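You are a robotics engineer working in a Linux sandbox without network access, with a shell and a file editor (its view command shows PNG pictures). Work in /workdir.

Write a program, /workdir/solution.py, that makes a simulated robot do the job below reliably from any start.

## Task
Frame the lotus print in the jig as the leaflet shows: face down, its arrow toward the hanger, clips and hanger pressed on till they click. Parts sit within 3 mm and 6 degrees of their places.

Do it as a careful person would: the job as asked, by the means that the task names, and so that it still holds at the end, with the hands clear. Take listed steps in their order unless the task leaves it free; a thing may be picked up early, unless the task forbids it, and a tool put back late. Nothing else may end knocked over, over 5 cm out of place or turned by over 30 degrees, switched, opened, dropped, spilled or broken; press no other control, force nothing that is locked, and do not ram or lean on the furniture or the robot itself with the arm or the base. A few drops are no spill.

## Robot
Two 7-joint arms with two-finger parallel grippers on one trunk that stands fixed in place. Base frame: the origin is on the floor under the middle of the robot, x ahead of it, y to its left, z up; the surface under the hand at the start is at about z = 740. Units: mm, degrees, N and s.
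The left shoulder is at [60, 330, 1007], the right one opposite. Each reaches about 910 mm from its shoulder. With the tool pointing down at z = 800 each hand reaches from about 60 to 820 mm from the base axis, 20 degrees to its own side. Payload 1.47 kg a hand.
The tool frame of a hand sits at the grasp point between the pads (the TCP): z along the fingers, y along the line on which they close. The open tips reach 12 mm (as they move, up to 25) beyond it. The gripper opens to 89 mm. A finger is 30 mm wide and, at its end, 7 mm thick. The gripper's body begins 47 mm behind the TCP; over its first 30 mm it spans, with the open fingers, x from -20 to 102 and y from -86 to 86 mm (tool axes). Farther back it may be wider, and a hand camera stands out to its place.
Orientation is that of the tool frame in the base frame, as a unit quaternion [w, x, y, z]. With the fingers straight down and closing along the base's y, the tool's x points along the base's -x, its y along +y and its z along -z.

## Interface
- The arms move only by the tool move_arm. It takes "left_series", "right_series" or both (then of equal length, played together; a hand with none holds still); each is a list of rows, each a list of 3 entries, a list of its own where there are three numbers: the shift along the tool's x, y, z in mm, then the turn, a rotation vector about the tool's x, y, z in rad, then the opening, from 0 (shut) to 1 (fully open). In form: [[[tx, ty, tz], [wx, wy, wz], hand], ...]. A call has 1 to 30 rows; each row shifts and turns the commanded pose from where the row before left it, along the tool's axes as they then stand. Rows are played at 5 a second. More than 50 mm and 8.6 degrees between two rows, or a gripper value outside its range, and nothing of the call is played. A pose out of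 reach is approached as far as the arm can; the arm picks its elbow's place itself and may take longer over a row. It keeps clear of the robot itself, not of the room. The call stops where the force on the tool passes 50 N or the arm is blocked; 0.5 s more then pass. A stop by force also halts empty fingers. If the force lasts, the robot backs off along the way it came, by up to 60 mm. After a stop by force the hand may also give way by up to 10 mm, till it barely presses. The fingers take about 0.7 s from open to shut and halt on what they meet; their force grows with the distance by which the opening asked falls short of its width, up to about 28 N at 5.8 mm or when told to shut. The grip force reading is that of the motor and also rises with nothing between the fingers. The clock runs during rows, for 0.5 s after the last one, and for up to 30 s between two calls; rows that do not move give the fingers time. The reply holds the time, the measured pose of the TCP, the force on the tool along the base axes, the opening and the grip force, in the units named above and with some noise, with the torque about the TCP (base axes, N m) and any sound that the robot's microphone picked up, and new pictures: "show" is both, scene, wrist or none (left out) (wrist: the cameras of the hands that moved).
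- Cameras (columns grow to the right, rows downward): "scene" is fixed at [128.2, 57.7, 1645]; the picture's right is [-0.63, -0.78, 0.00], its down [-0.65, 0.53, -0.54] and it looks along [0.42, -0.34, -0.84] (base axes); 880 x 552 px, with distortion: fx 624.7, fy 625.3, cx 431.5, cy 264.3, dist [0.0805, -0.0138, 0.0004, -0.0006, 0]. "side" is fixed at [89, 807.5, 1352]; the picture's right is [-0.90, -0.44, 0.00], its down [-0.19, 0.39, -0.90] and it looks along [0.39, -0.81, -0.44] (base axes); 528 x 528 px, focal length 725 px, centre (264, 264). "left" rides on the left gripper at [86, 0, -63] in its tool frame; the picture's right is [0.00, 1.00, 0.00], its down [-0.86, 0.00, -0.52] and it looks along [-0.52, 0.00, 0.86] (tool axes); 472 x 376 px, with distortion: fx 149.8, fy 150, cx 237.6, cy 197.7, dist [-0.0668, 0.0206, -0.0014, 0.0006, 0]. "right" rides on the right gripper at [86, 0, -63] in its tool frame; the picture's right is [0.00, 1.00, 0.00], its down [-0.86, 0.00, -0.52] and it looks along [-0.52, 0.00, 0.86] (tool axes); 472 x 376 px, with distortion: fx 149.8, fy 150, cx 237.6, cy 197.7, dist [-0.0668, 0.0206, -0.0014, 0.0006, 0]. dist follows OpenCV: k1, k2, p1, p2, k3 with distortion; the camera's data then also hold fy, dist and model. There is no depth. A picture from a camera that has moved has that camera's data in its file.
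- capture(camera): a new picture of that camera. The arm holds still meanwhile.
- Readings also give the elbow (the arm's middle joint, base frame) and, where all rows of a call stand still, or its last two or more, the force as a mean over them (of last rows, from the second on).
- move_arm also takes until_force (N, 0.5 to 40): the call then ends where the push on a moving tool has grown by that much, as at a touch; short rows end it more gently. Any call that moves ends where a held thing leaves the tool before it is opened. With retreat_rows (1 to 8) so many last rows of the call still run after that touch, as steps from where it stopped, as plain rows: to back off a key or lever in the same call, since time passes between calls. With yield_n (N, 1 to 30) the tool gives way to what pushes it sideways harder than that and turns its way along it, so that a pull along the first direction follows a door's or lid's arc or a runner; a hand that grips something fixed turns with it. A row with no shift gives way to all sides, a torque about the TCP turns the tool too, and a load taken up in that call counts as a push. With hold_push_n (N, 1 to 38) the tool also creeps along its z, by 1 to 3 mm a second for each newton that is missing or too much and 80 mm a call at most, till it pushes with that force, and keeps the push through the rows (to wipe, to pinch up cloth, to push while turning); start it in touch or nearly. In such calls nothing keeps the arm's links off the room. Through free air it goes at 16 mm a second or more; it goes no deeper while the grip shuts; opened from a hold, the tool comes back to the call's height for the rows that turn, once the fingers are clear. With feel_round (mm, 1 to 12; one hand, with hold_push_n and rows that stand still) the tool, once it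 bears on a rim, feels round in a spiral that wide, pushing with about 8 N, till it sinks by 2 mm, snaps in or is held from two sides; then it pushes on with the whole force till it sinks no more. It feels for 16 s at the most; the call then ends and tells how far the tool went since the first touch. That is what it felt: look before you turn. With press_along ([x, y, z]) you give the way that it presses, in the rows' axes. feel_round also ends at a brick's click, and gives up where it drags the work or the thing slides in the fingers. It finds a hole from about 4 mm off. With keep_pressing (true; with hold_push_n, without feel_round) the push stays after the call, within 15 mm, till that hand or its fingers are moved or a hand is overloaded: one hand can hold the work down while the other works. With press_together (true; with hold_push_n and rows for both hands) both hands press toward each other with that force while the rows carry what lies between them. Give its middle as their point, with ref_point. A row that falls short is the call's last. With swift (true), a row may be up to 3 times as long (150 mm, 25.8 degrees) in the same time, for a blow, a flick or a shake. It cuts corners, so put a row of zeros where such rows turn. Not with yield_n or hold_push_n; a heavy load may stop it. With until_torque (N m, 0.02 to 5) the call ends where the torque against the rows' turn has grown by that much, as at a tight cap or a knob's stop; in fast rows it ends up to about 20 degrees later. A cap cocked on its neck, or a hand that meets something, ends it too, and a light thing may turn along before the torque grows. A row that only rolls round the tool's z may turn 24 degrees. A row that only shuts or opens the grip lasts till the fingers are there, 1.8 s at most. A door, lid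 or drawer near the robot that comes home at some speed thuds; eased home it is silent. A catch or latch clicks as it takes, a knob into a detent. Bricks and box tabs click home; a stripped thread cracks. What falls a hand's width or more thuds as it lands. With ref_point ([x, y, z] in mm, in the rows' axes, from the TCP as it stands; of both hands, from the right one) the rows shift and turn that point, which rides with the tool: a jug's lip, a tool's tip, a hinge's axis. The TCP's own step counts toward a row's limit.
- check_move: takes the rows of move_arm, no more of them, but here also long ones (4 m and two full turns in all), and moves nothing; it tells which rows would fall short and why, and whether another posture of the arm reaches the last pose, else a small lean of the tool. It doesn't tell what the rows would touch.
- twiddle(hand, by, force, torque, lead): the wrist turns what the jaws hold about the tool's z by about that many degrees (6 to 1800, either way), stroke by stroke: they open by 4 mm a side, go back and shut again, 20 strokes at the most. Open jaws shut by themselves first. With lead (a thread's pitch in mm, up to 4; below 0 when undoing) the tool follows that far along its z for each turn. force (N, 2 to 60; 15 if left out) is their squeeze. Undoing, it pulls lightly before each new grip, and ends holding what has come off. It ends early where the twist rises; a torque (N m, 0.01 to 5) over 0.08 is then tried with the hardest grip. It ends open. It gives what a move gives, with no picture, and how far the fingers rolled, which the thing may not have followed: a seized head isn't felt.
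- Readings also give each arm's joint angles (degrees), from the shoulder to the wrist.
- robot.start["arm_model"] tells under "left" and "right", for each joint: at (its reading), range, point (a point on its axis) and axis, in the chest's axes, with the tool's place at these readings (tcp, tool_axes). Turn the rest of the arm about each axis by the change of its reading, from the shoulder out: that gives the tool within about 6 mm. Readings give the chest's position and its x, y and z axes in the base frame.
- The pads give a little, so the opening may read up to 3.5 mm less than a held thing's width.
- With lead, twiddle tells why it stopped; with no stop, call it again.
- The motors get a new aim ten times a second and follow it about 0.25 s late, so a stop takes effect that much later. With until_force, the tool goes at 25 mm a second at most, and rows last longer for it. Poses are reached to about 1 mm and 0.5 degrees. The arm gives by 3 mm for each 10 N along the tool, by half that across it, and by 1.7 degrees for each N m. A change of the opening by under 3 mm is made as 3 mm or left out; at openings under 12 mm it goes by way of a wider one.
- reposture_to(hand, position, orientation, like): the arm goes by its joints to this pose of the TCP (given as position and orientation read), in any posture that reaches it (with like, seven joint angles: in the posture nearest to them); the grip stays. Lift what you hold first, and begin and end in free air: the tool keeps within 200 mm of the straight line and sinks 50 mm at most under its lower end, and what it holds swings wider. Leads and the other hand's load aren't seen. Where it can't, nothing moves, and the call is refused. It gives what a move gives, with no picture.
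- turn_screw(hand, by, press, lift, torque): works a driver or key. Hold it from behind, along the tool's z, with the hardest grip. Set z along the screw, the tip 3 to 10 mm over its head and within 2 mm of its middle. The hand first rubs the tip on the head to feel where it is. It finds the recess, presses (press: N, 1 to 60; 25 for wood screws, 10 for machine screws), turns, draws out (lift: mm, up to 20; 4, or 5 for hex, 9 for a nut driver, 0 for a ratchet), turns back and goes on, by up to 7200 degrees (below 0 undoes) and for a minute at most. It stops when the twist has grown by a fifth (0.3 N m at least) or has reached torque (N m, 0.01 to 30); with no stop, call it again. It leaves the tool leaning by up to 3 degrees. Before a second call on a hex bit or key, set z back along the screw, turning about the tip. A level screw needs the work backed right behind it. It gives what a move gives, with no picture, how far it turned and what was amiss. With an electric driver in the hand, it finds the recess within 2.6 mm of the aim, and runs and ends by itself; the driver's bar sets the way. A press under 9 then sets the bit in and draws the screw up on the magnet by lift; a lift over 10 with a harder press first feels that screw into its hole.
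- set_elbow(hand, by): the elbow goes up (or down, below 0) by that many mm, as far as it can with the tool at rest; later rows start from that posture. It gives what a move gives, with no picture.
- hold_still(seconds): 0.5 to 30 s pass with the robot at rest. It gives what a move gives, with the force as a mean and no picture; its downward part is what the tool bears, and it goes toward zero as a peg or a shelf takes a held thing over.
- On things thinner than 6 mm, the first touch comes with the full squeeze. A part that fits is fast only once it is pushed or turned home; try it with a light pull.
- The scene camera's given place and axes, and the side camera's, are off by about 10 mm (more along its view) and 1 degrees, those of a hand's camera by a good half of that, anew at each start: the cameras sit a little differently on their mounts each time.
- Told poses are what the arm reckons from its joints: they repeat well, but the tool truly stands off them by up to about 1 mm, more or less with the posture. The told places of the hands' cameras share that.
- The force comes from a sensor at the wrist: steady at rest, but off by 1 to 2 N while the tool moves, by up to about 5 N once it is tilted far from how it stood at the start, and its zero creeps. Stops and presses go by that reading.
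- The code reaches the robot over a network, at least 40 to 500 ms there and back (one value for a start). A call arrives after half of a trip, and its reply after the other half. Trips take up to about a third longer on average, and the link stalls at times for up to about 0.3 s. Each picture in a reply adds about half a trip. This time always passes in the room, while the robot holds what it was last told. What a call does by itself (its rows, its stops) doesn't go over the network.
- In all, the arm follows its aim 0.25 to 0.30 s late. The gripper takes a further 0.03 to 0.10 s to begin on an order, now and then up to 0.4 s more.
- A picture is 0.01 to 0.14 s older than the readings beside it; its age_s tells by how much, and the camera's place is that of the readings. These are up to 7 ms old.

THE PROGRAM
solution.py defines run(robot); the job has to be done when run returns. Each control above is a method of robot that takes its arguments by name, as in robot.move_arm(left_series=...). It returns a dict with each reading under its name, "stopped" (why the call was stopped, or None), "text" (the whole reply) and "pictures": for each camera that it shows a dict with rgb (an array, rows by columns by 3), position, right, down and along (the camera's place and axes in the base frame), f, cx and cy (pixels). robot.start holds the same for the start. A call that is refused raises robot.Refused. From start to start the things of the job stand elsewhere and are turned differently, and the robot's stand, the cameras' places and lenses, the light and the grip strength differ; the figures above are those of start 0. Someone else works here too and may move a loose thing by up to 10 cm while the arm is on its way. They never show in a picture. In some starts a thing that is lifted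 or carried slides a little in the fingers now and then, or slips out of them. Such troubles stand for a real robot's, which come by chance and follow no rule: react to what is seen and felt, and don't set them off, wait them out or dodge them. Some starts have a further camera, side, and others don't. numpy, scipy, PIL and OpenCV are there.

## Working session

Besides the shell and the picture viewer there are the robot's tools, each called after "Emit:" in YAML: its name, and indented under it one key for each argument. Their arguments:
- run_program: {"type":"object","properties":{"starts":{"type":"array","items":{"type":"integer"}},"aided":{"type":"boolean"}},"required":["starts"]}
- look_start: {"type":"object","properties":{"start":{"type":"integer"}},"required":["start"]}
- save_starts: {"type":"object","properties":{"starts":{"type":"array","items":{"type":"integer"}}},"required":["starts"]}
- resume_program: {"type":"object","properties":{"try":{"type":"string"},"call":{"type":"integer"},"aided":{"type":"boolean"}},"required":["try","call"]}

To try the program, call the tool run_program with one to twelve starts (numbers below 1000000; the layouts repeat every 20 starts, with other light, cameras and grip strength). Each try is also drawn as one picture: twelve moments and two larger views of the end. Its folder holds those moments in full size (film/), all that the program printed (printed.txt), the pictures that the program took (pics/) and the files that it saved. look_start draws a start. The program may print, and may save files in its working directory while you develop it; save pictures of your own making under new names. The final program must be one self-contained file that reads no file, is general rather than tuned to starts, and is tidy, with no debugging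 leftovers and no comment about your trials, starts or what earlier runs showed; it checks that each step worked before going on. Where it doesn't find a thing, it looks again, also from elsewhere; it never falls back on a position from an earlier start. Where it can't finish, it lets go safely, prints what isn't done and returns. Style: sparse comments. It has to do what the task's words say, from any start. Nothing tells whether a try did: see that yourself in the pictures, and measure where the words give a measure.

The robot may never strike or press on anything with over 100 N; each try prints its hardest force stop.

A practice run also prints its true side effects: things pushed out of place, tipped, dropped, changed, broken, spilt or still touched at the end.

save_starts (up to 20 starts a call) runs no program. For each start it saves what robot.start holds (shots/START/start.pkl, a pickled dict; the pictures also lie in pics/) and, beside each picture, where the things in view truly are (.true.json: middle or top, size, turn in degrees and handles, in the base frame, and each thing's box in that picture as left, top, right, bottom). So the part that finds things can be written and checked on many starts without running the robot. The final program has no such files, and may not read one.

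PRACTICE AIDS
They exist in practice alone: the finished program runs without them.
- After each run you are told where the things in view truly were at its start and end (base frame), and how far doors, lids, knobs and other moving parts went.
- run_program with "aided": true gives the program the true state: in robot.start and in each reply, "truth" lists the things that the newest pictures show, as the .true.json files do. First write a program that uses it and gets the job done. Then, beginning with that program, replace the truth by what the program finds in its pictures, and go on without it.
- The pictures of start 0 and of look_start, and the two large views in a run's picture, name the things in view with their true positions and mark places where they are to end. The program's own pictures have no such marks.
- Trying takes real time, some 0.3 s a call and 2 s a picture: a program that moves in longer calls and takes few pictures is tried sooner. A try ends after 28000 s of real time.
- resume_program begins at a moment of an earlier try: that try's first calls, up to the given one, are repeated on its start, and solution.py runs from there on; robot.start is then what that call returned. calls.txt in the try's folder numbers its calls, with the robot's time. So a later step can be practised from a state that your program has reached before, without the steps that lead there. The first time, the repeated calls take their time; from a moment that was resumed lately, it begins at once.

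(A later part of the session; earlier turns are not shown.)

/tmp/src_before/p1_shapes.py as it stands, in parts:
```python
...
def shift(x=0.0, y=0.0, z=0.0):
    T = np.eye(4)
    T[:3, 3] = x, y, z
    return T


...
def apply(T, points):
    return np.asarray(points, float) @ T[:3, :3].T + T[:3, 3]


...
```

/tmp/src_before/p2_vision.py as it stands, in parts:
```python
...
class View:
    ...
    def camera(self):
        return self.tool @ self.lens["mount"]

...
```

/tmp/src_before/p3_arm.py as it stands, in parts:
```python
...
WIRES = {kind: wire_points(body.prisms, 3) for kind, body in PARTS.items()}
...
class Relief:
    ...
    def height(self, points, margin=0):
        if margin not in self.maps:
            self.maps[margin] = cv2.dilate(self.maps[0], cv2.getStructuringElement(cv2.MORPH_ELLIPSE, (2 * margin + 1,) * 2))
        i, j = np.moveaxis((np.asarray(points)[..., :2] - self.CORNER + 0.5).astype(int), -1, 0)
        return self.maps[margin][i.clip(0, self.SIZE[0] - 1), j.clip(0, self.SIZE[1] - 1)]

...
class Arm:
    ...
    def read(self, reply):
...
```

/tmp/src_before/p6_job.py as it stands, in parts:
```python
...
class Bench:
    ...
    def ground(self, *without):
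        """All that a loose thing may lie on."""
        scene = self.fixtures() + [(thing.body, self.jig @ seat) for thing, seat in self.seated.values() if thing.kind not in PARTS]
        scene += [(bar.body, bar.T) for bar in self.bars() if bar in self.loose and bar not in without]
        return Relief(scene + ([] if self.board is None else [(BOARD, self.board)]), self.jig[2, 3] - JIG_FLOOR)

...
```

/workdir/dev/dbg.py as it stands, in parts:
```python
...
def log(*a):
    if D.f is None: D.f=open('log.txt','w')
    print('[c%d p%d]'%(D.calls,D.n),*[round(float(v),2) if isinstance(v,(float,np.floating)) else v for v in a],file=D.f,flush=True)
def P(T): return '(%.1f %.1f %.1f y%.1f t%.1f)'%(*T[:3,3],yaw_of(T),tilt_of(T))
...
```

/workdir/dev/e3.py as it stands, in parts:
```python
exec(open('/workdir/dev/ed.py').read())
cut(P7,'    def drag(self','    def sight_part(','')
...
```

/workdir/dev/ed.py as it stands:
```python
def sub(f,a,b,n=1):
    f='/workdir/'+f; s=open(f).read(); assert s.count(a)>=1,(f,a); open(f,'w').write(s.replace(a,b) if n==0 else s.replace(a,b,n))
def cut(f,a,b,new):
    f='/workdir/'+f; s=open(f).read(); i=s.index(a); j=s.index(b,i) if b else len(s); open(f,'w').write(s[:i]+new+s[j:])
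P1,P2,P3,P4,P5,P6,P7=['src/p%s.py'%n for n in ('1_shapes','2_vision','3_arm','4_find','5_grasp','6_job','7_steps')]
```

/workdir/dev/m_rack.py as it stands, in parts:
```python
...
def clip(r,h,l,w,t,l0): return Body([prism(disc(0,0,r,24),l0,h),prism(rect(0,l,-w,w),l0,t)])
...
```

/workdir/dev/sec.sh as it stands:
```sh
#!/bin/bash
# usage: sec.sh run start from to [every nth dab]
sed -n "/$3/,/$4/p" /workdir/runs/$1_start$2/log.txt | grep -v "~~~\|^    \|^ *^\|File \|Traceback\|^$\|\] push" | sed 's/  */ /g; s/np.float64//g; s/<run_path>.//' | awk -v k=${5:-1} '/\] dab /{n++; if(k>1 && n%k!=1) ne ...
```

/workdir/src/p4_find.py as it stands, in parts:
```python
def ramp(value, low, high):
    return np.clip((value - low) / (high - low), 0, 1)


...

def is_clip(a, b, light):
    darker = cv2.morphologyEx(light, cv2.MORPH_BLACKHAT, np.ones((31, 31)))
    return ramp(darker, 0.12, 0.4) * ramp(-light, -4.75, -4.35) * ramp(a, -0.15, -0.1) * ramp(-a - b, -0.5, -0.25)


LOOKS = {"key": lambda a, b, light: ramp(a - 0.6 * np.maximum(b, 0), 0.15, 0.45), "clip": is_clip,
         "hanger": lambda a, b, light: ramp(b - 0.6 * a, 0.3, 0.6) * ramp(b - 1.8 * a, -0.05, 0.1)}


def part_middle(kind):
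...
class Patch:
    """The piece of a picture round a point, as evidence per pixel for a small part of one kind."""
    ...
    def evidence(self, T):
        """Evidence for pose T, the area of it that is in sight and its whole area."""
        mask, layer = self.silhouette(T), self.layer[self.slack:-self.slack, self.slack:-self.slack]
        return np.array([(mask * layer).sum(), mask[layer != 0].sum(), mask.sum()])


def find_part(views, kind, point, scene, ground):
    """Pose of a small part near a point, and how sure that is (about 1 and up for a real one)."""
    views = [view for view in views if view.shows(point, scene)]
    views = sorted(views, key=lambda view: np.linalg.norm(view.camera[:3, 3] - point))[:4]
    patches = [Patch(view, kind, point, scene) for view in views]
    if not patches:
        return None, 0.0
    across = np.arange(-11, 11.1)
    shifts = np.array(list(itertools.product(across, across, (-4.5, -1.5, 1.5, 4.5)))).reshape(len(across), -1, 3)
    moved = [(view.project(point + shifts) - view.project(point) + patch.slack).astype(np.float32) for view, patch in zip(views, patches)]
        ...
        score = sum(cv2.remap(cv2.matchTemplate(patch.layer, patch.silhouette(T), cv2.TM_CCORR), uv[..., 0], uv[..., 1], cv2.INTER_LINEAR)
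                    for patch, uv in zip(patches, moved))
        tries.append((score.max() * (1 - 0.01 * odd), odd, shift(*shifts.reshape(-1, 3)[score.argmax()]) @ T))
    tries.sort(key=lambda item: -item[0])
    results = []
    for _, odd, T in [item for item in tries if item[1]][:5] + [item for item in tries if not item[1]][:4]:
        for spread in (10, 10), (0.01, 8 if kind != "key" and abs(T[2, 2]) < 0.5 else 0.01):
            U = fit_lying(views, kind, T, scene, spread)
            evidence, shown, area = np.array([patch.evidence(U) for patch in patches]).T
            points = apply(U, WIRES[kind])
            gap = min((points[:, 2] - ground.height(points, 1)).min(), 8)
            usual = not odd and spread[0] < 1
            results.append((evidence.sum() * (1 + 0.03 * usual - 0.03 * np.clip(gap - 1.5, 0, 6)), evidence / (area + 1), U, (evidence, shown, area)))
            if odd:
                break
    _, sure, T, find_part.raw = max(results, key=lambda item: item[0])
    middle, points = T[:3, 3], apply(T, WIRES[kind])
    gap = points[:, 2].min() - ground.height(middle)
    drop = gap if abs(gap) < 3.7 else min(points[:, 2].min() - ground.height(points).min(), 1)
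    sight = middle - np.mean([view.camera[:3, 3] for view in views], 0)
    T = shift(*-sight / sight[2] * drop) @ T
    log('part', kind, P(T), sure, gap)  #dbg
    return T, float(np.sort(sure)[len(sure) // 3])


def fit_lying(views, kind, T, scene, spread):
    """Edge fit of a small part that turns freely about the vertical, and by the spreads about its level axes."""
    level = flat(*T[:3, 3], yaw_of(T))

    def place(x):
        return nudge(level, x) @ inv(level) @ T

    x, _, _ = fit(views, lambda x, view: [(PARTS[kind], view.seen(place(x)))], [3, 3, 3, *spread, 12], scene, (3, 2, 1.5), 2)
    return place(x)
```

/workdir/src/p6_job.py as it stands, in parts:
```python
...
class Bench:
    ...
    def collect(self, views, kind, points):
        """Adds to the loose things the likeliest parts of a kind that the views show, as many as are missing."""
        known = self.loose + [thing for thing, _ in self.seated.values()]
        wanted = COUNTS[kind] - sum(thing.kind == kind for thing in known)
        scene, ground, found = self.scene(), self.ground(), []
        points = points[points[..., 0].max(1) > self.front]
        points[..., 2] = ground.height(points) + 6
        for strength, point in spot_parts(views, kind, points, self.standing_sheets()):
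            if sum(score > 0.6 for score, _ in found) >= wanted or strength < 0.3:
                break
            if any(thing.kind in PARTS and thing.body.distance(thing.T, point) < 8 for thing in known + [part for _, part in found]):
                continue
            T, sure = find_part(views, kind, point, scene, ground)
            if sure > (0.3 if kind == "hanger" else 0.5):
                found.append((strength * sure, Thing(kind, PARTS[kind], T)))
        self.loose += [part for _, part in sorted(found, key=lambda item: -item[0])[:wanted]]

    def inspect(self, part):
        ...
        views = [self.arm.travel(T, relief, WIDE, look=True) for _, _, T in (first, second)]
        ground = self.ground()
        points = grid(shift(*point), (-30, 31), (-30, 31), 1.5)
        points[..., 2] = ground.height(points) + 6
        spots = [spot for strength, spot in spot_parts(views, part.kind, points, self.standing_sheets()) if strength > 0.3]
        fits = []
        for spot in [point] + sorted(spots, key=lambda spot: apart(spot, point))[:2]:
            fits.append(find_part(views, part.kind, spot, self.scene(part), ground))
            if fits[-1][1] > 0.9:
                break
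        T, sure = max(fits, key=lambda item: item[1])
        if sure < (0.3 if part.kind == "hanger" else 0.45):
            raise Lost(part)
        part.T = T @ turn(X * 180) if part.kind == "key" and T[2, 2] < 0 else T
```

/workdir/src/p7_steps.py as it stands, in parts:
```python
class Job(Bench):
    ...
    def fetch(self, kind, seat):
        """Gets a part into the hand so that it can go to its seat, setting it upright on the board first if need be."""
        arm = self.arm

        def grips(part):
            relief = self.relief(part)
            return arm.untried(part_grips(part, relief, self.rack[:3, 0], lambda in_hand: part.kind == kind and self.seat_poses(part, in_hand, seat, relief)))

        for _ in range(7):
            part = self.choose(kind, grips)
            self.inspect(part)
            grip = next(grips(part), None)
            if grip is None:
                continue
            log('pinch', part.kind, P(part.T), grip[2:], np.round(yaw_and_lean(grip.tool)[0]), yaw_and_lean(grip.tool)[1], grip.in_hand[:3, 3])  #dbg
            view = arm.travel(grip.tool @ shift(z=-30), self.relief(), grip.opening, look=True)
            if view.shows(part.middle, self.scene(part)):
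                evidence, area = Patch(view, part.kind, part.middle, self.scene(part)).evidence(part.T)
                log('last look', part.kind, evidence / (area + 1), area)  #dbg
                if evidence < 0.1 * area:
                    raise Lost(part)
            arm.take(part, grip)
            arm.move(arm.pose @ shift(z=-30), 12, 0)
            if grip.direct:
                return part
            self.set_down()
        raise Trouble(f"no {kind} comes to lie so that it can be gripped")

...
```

View /tmp/v1.png

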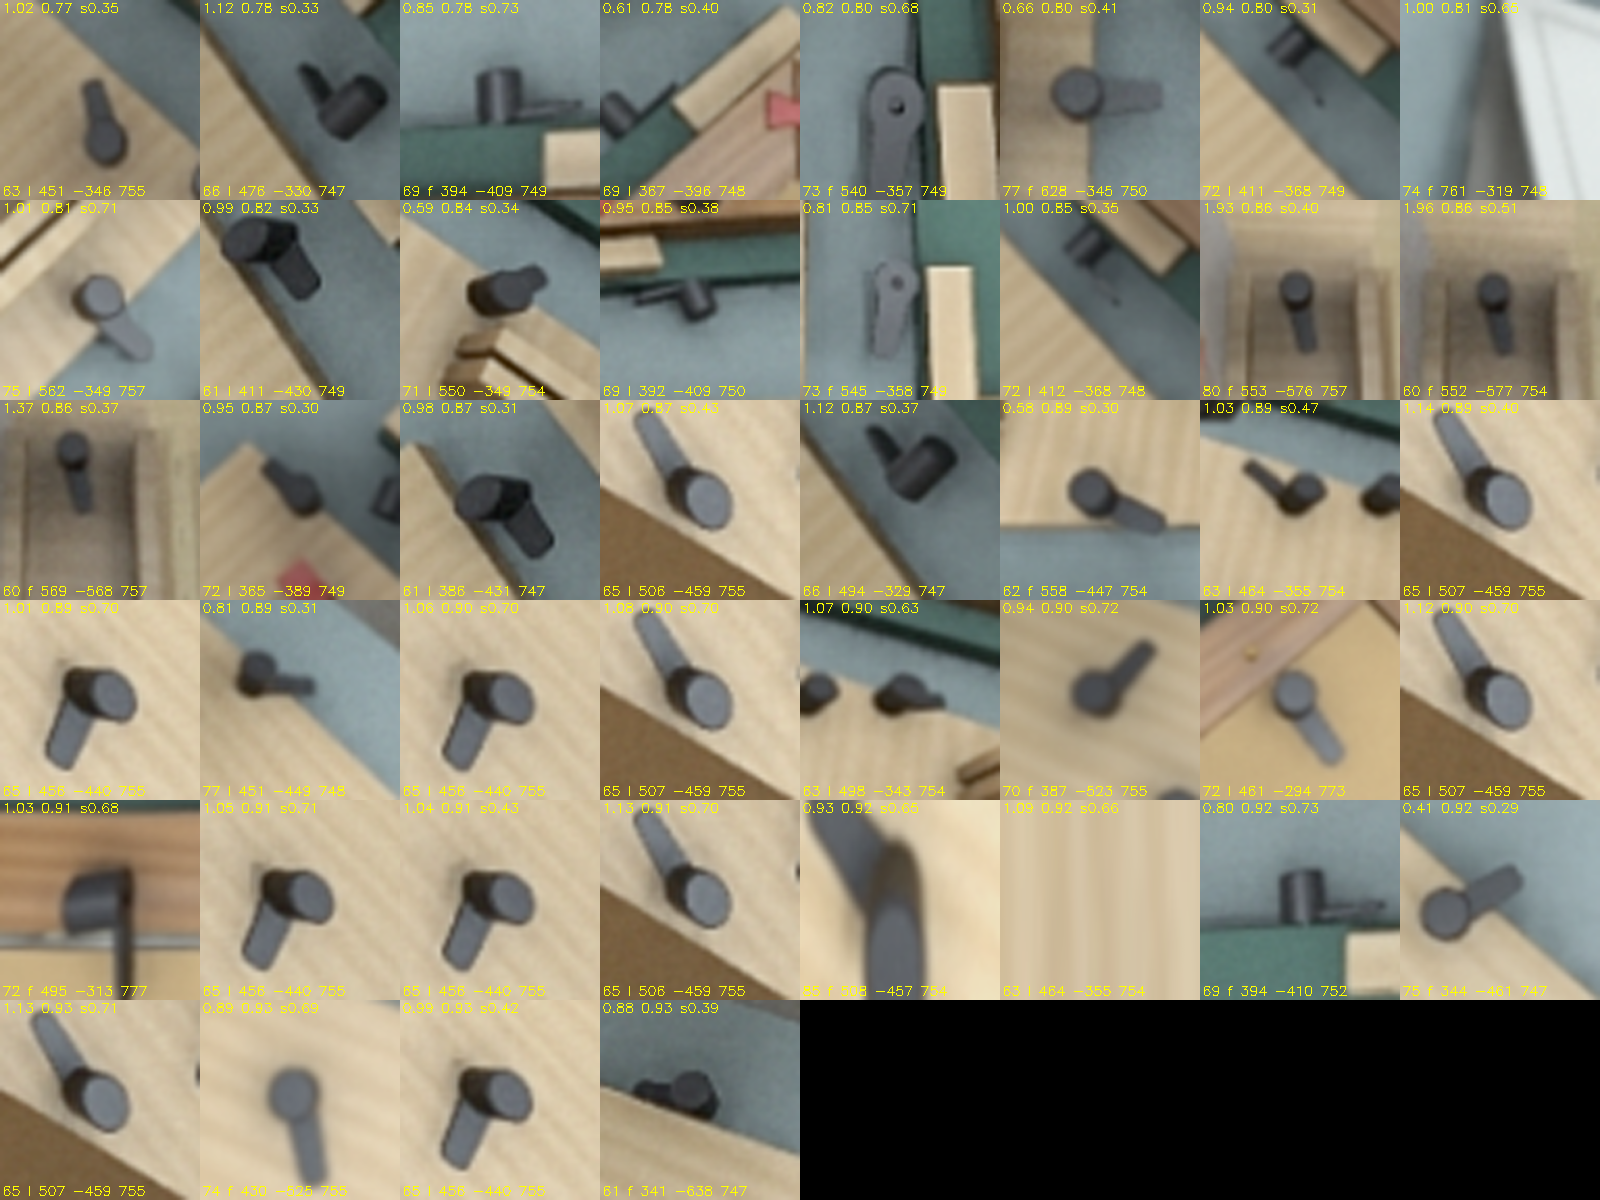

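View /tmp/v2.png

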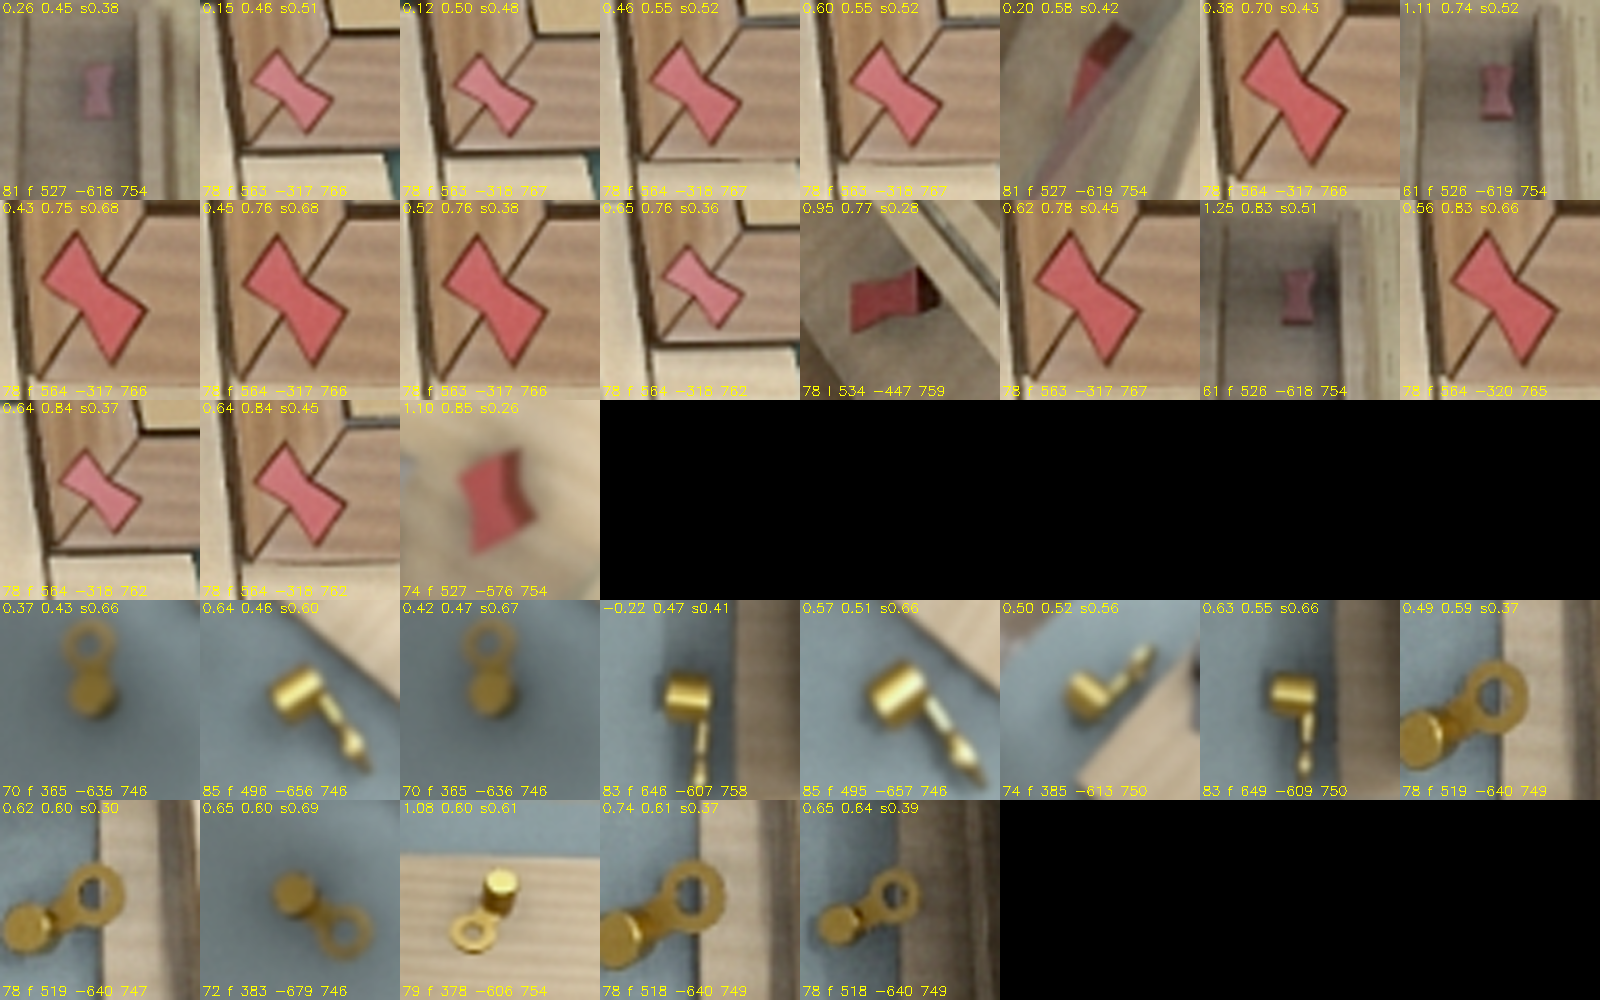

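```bash
cd /workdir && cat > /tmp/e4.py <<'E'
exec(open('/workdir/dev/ed.py').read())
sub(P4,'''def is_clip(a, b, light):
    darker = cv2.morphologyEx(light, cv2.MORPH_BLACKHAT, np.ones((31, 31)))
    return ramp(darker, 0.12, 0.4) * ramp(-light, -4.75, -4.35) * ramp(a, -0.15, -0.1) * ramp(-a - b, -0.5, -0.25)
''','''def is_clip(a, b, light):
    """Black, or grey where it mirrors the lamp, and darker than what is round it."""
    darker = cv2.morphologyEx(light, cv2.MORPH_BLACKHAT, np.ones((31, 31)))
    black = ramp(darker, 0.12, 0.4) * ramp(-light, -4.75, -4.35) * ramp(a, -0.15, -0.1) * ramp(-a - b, -0.5, -0.25)
    return np.maximum(black, ramp(darker, 0.08, 0.22) * ramp(-abs(a + 0.03), -0.07, -0.04) * ramp(-b, -0.05, 0))
''')
sub(P4,'''ramp(b - 1.8 * a, -0.05, 0.1)}
''','''ramp(b - 1.8 * a, -0.05, 0.1)}
LEAST_SURE = {"key": 0.25, "clip": 0.55, "hanger": 0.2}
''')
cut(P4,'''            evidence, shown, area = np.array''','''def fit_lying''','''            evidence, shown, area = np.array([patch.evidence(U) for patch in patches]).T
            points, weight = apply(U, WIRES[kind]), shown / (area + 1)
            gap = min((points[:, 2] - ground.height(points, 1)).min(), 8)
            usual = not odd and spread[0] < 1
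            sure = np.clip(evidence / (shown + 1), -1, 1.3) @ weight / (weight.sum() + 0.5)
            results.append((evidence.sum() * (1 + 0.03 * usual - 0.03 * np.clip(gap - 1.5, 0, 6)), sure, usual, U))
            if odd:
                break
    _, sure, usual, T = max(results, key=lambda item: item[0])
    middle, points = T[:3, 3], apply(T, WIRES[kind])
    gap = points[:, 2].min() - ground.height(middle)
    drop = gap if -3.7 < gap < (7 if usual else 3.7) else min(points[:, 2].min() - ground.height(points).min(), 1)
    sight = middle - np.mean([view.camera[:3, 3] for view in views], 0)
    T = shift(*-sight / sight[2] * drop) @ T
    log('part', kind, P(T), sure, gap)  #dbg
    return T, sure


''')
sub(P4,'''    """Pose of a small part near a point, and how sure that is (about 1 and up for a real one)."""''','''    """Pose of a small part near a point, and how sure that is (about 1 at best)."""''')
sub(P6,'if sure > (0.3 if kind == "hanger" else 0.5):','if sure > LEAST_SURE[kind]:')
sub(P6,'if sure < (0.3 if part.kind == "hanger" else 0.45):','if sure < 0.85 * LEAST_SURE[part.kind]:')
sub(P6,'if fits[-1][1] > 0.9:','if fits[-1][1] > 0.8:')
sub(P6,'''            if sum(score > 0.6 for score, _ in found) >= wanted or strength < 0.3:''','''            if sum(score > 0.55 for score, _ in found) >= wanted or strength < (0.3 if kind == "clip" else 0.2):''')
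sub(P6,'''        points = points[points[..., 0].max(1) > self.front]
''','''        points = points[(points[..., 0].max(1) > self.front) & (points[..., 0].mean(1) < min(self.jig[0, 3], self.rack[0, 3]) + 195)]
''')
sub(P7,'''evidence, area = Patch(view''','''evidence, area, _ = Patch(view''')
E
python3 /tmp/e4.py; dev/sec.sh 021 83 "CKPT near right key" "CKPT near left key" | head -70;  echo; dev/sec.sh 021 83 "CKPT far left key" "CKPT pane" 2| head -70
```

```text
[c75 p31] CKPT near right key 75
[c77 p33] part key (417.4 -315.0 746.0 y169.3 t90.0) [1.41 1.19] 2.5
[c77 p33] pinch key (417.4 -315.0 746.0 y169.3 t90.0) (18, 26, False) 79.0 [ -0. -24. 0.] [ 3. -0. 27.02]
[c79 p34] last look key 1.23 246.89
[c81 p34] take key 18 17.9 [ 0.32 -0.86 -0.54] [ 0.3 -0.4 0.4]
[c85 p34] set down key 65.0 1.0 -0.2 [ 0.1 -0.2 0.6]
[c90 p36] part key (490.2 38.0 751.9 y73.4 t0.0) [1.33 1.42] 0.51
[c90 p36] pinch key (490.2 38.0 751.9 y73.4 t0.0) (18, 26, True) -17.0 [ 0. -0. 0.] [ 0. 0. 25.1]
[c91 p37] last look key 1.36 254.33
[c93 p37] take key 18 17.9 [ 0.24 0.26 -0.84] [ 0.1 -0.1 0.2]
[c96 p38] in hand key [-2.72 0.05 -0. 0. -0. -0.04] [0.81]
[c96 p38] pocket 1.0 15.0
[c97 p39] jig [-0.61 0.1 0. ] 0.94 111.0
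[c98 p40] in hand key [ 0.28 0.03 0. 0. -0. -0.05] [0.73]
[c98 p40] pocket 0.94 16.0
[c98 p40] seat key 0 26 [ 1.86 -1.5 0. ] 0.0
[c100 p40] dab key [-0. 0.] [ 0.76 -0.03 11.99] [-0.2 -0.1 0.8] [0.0, 0.06, 0.0]
[c102 p40] dab key [-0.2 0. ] [-0.66 -0.03 12.19] [-0.3 0. -0.2] [0.06, 0.02, 0.01]
[c104 p40] dab key [0.3 0.5] [ 0.26 0.32 12.19] [ 0. -0.3 1.1] [0.0, 0.08, 0.0]
[c106 p40] dab key [ 0.4 -0.8] [ 0.97 -1.37 12.99] [-0.2 -0.4 0.7] [0.07, 0.0, 0.01]
[c108 p40] dab key [1.6 0. ] [ 1.89 -0.31 12.49] [-0.4 -0.4 0.8] [0.05, 0.02, 0.0]
[c110 p40] dab key [1.3 0.3] [ 1.82 -0.24 12.79] [-0.3 -0.1 0.5] [-0.02, 0.02, 0.0]
[c112 p40] dab key [ 0.1 -0.3] [-0.23 -0.31 11.69] [-0.2 0. 0.5] [0.02, -0.01, 0.01]
[c114 p40] dab key [ 0.4 -0.4] [ 0.26 -0.38 11.99] [-0.3 -0.2 0.3] [0.04, 0.01, 0.01]
[c116 p40] dab key [ 0.7 -0.5] [ 1.18 -0.6 12.79] [-0.4 0.5 0.4] [-0.01, 0.05, 0.01]
[c118 p40] dab key [0.1 0.2] [ 0.33 0.11 11.69] [-0.2 -0.3 0.4] [0.03, 0.02, 0.01]
[c120 p40] dab key [0.8 0.4] [ 0.47 -0.03 11.99] [-0.3 -0.5 0.8] [0.04, 0.03, 0.01]
[c122 p40] dab key [0.9 0.5] [ 1.82 0.47 12.59] [-0.2 -0.1 0. ] [0.04, 0.02, 0.01]
[c124 p40] dab key [-0.1 0.3] [-0.09 -0.17 11.49] [-0.1 0. 0.8] [0.07, 0.04, 0.0]
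[c126 p40] dab key [ 0.4 -0.6] [ 1.25 -1.51 12.89] [-0.1 0. 0.3] [0.03, 0.03, 0.0]
[c128 p40] dab key [-0.1 0.4] [-0.3 -0.67 11.59] [-0.3 0. 0.5] [0.04, -0.01, 0.0]
[c130 p40] dab key [ 0.4 -0.6] [ 0.19 -0.31 12.09] [-0.1 0. 0.7] [-0.01, 0.05, 0.0]
[c132 p40] dab key [ 0.4 -0.7] [ 1.18 -0.74 12.79] [-0.8 0.2 0.5] [0.01, 0.06, -0.01]
[c134 p40] dab key [-0.1 0.3] [-0.02 0.04 11.79] [-0.3 -0.1 0.7] [0.0, 0.03, 0.01]
[c136 p40] dab key [ 0.4 -0.7] [ 0.61 -0.17 11.79] [-0.2 0.2 0.3] [-0.01, 0.03, -0.01]
[c138 p40] dab key [ 0.3 -0.7] [ 1.32 -2.01 12.89] [-0.5 0.1 0.6] [0.01, 0.0, 0.0]
[c140 p41] in hand key [ 1.3 -0.04 0. -0. 0. 0.03] [0.85]
[c140 p41] pocket 0.82 11.0
[c141 p42] jig [0.23 0.19 0. ] 0.97 108.0
[c142 p43] in hand key [-0.18 0.04 0. -0. -0. 0.01] [0.81]
[c142 p43] pocket 0.84 19.0
[c142 p43] seat key 0 26 [ 1.86 -1.36 0. ] -0.02
[c144 p43] dab key [-0. 0.] [ 0.07 -1.22 12.89] [-0.3 0. 1.2] [0.01, 0.02, -0.01]
[c146 p43] dab key [1.1 0. ] [ 1.62 -0.08 12.19] [-0.5 -0.4 1.2] [0.02, 0.03, 0.0]
[c148 p43] dab key [1. 0.] [ 0.99 -0.01 11.69] [ 0. -0.1 1.1] [0.0, 0.06, 0.0]
[c150 p43] dab key [0.6 0.2] [ 0.92 -0.51 11.59] [ 0.3 -0.4 0.3] [0.05, 0.07, 0.0]
[c152 p43] dab key [0.4 0. ] [ 0.7 0.13 11.59] [0.1 0. 0.7] [0.02, 0.03, 0.0]
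[c154 p43] dab key [ 0.3 -0.2] [ 0.7 -0.01 11.79] [-0.2 -0.1 0.5] [0.0, 0.01, 0.01]
[c156 p43] dab key [-0.1 0. ] [ 0.42 -0.58 11.59] [0.2 0. 1.3] [0.06, 0.04, 0.01]
[c158 p43] dab key [-0.4 0.1] [ 0.35 -0.23 11.59] [0. 0.3 0.6] [-0.01, 0.03, 0.0]
[c160 p43] dab key [-0.6 0.2] [ 0.07 0.06 11.69] [0.6 0.3 0.7] [0.03, 0.07, 0.01]
[c162 p43] dab key [-0.8 0.1] [ 0.35 -0.37 11.59] [-0.2 0.5 1.1] [-0.03, 0.0, 0.0]
[c164 p43] dab key [-0.8 0.1] [ 0.21 -0.23 11.49] [0.2 0.3 1.1] [0.02, -0.01, 0.0]
[c166 p43] dab key [-0.9 0.1] [ 0.35 -0.08 11.59] [-0.1 0.1 0.8] [0.04, 0.01, 0.01]
[c168 p43] dab key [-0.9 0.1] [ 0.14 -0.01 12.59] [0.1 0.1 0.5] [0.02, 0.07, 0.0]
[c170 p43] dab key [1.3 1. ] [ 0.92 0.62 12.19] [-0.4 -0.2 0.4] [0.01, -0.02, 0.0]
[c172 p43] dab key [2. 0.7] [ 2.33 0.77 12.99] [0. 0. 0.7] [0.02, 0.03, 0.0]
[c174 p43] dab key [ 0.9 -0.6] [ 0.71 -1. 12.99] [0.3 0. 0.5] [0.04, 0.07, -0.01]
[c176 p43] dab key [ 1. -0.5] [ 1.48 -0.22 12.49] [-0.3 0.1 0.3] [0.04, 0.04, 0.0]
[c178 p43] dab key [0.4 0.5] [ 0.35 0.62 11.69] [-0.2 -0.3 0.7] [0.05, 0.02, 0.01]
[c180 p43] dab key [0.5 0.4] [ 0.42 0.27 11.69] [0.2 0.2 0.8] [-0.02, 0.05, 0.0]
[c182 p43] dab key [ 0.9 -0.3] [ 1.62 -0.51 12.39] [-0.4 0. 0.2] [0.01, 0.06, 0.01]
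[c186 p43] set down key 0.0 0.0 1.0 [0.2 0. 0.1]
Trouble: the key does not find its place
[c191 p45] part key (503.8 31.7 751.9 y129.5 t90.0) [1.16 1.24] 0.71
[c191 p45] pinch key (503.8 31.7 751.9 y129.5 t90.0) (18, 26, False) -141.0 [-0. 0. 0.] [-13. 0. 21.1]
[c192 p46] last look key 1.25 253.33
[c194 p46] take key 18 17.9 [-0.46 -0.03 0.96] [-0.1 -0.1 -0.1]
[c198 p46] set down key 65.0 25.0 -0.14 [0. 0.3 0.8]
[c202 p48] part key (500.7 32.9 751.9 y71.5 t0.0) [1.2 1.15] 0.8

[c286 p69] CKPT far left key 286
[c294 p77] rack [0.71 1.7 0.01] 0.71 1949.0
[c294 p77] part key (513.9 -325.2 746.0 y-4.7 t90.0) [1.39 1.76 1.57 1.44] 1.12
[c294 p77] part hanger (646.8 -607.9 758.5 y-6.2 t91.2) [ 1.14 -0.22] -11.53
[c294 p77] part clip (441.7 -422.8 755.0 y-156.5 t0.0) [0.67 1.39 1.25 1.49] -0.52
[c294 p77] part clip (452.8 -377.9 755.0 y164.7 t0.0) [0.61 1.38 1.37 0.94] -0.25
[c294 p77] part clip (405.0 -445.9 755.0 y134.0 t0.0) [0.54 1.43 0.74 1.25] -0.13
[c294 p77] part clip (498.2 -345.1 755.0 y21.0 t0.0) [1.4 1.84 0.44 0.37] 0.56
[c294 p77] part clip (668.3 -603.8 749.8 y174.6 t37.4) [0.87] 0.09
[c294 p77] part clip (696.3 -441.2 748.3 y-102.4 t76.7) [0.46 0.29] -1.69
[c294 p77] part clip (519.8 -551.9 756.9 y-164.6 t20.2) [0.57 0.21] -27.89
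[c296 p79] part key (514.1 -326.1 746.0 y-8.2 t90.0) [1.32 1.26] 1.61
[c296 p79] pinch key (514.1 -326.1 746.0 y-8.2 t90.0) (18, 26, False) -98.0 [ 0. -12. -0.] [ 0. 0. 26.22]
[c298 p80] last look key 1.45 259.77
[c300 p80] take key 18 17.9 [ 0.7 0.1 -0.14] [-0.1 0. 0.3]
[c304 p80] set down key 65.0 13.0 -0.3 [-0.2 -0.5 0.7]
[c309 p82] part key (491.2 36.5 751.9 y70.4 t0.0) [1.35 1.42] 1.14
[c309 p82] pinch key (491.2 36.5 751.9 y70.4 t0.0) (18, 26, True) -20.0 [ 0. 0. -0.] [ 0. 0. 25.1]
[c310 p83] last look key 1.34 256.89
[c312 p83] take key 18 18.3 [-0.07 -0.3 0.06] [-0.4 0.3 0.4]
[c315 p84] in hand key [-2.56 -0.11 -0. -0. -0. 0.01] [0.74]
[c315 p84] pocket 0.69 29.0
[c315 p84] seat key 0 26 [ 0.37 -2.5 0. ] -0.13
[c317 p84] dab key [-0.1 0.2] [ 0.43 -0.27 11.09] [-0.5 -0.6 0.3] [0.04, -0.02, 0.0]
[c321 p84] dab key [-0.9 0.2] [ 0.5 -0.34 10.99] [0.1 0. 0.8] [0.03, 0.01, 0.01]
[c325 p84] dab key [-1. 0.2] [-0.78 0.22 11.49] [0.2 0.4 0.7] [0.0, -0.01, 0.0]
[c329 p84] dab key [-0.9 -0.6] [-0.28 -0.7 11.49] [-0.1 0.1 0.6] [0.02, -0.02, 0.01]
[c333 p84] dab key [-1.5 -0.1] [ 0.01 -0.7 11.29] [ 0.1 -0.4 0.7] [0.09, 0.0, 0.0]
[c337 p84] dab key [0.9 0.4] [ 1.84 0.45 12.09] [-0.4 -0.6 1. ] [0.06, -0.02, 0.01]
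[c341 p84] dab key [0.8 0.3] [ 1.13 0.44 11.29] [-0.1 -0.4 0.3] [-0.01, 0.03, 0.01]
[c345 p84] dab key [0.6 0.4] [ 0.92 0.23 11.39] [ 0. -0.4 0.4] [0.0, 0.04, 0.01]
[c349 p84] dab key [0.1 0.8] [ 0.5 0.37 10.99] [ 0.1 -0.4 0.3] [0.03, -0.02, 0.01]
[c353 p84] dab key [0.1 1. ] [ 0.42 0.86 10.89] [ 0.3 -0.3 0.6] [0.04, 0.05, 0.0]
[c357 p85] in hand key [ 0.07 -0.11 -0. 0. 0. 0. ] [0.74]
[c357 p85] pocket 1.0 17.0
[c357 p85] seat key 0 26 [-0.32 -2.34 0. ] -0.01
[c359 p85] dab key [-0.1 0.2] [ 0.55 -0.64 10.89] [ 0.2 -0.7 0.3] [0.12, 0.0, 0.01]
[c363 p85] dab key [-0.8 0.2] [ 0.26 0.07 11.29] [0. 0. 0.5] [0.1, -0.06, 0.0]
[c367 p85] dab key [-0.9 0.2] [-0.45 0.35 10.79] [2.1 0.1 0.1] [0.02, -0.01, 0.01]
[c371 p85] dab key [-1.1 0. ] [ 0.12 -0.36 11.09] [0.2 0.1 0.2] [0.07, -0.03, -0.01]
[c375 p85] dab key [-1.1 0.1] [-0.09 0.42 10.79] [ 0.4 -0.1 0.4] [0.06, 0.0, 0.0]
[c379 p85] dab key [-1.1 0.4] [-0.23 -0.15 10.79] [ 0.6 -0.2 0.5] [0.06, -0.01, 0.01]
[c383 p85] dab key [-1.3 0.3] [ 0.12 -0.5 10.89] [0.1 0.2 0.5] [0.03, -0.05, 0.01]
[c387 p85] dab key [-1.3 0.5] [-0.3 0.06 10.89] [ 0.2 -0.5 0.5] [0.09, -0.06, 0.0]
[c391 p85] dab key [-1.4 0.6] [-1.01 0.06 11.39] [ 1. -0.1 0. ] [0.07, 0.01, 0.01]
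[c395 p85] dab key [-0.2 1.1] [-0.02 0.07 10.79] [ 0. -0.2 0.2] [0.03, -0.03, 0.01]
[c401 p85] set down key 0.0 0.0 0.1 [ 0. -0.1 0.2]
Trouble: the key does not find its place
[c406 p87] part key (504.8 31.7 751.9 y129.5 t90.0) [1.27 1.18] 0.74
[c406 p87] pinch key (504.8 31.7 751.9 y129.5 t90.0) (18, 26, False) -141.0 [-0. -0. -0.] [-13. -0. 21.1]
[c407 p88] last look key 1.28 251.88
[c409 p88] take key 18 17.9 [-0.48 -0.23 -0.74] [-0.3 -0.3 0.2]
[c413 p88] set down key 65.0 25.0 -1.14 [-0.2 -0.2 0.7]
[c417 p90] part key (501.8 33.6 751.9 y71.2 t0.0) [1.18 1.15] 0.73
[c417 p90] pinch key (501.8 33.6 751.9 y71.2 t0.0) (18, 26, True) -19.0 [ 0. 0. -0.] [ 0. -0. 25.1]
[c418 p91] last look key 1.26 254.56
[c420 p91] take key 18 17.9 [ 0.14 -0.45 0.36] [-0.1 -0.2 -0.3]
[c422 p92] in hand key [-2.87 -0.06 -0. -0. -0. 0.03] [0.7]
[c422 p92] pocket 1.0 34.0
[c422 p92] seat key 0 26 [-0.59 -1.63 0. ] -0.14
[c424 p92] dab key [-0.1 0.2] [ 0.09 0.34 10.19] [ 0. -0.1 0. ] [-0.01, -0.04, 0.0]
[c426 p92] entered key 2 [-0.97 -0.02 5.79] 10.19 1.0 ((-135.20092947381153), array([ 0., -0., 0.]))
[c430 p92] height far left key -0.01
[c431 p92] CKPT pane 431
```

```bash
cd /workdir; wc -l src/*.py
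```

```text
   227 src/p1_shapes.py
   227 src/p2_vision.py
   286 src/p3_arm.py
   438 src/p4_find.py
   168 src/p5_grasp.py
   307 src/p6_job.py
   688 src/p7_steps.py
  2341 total
```

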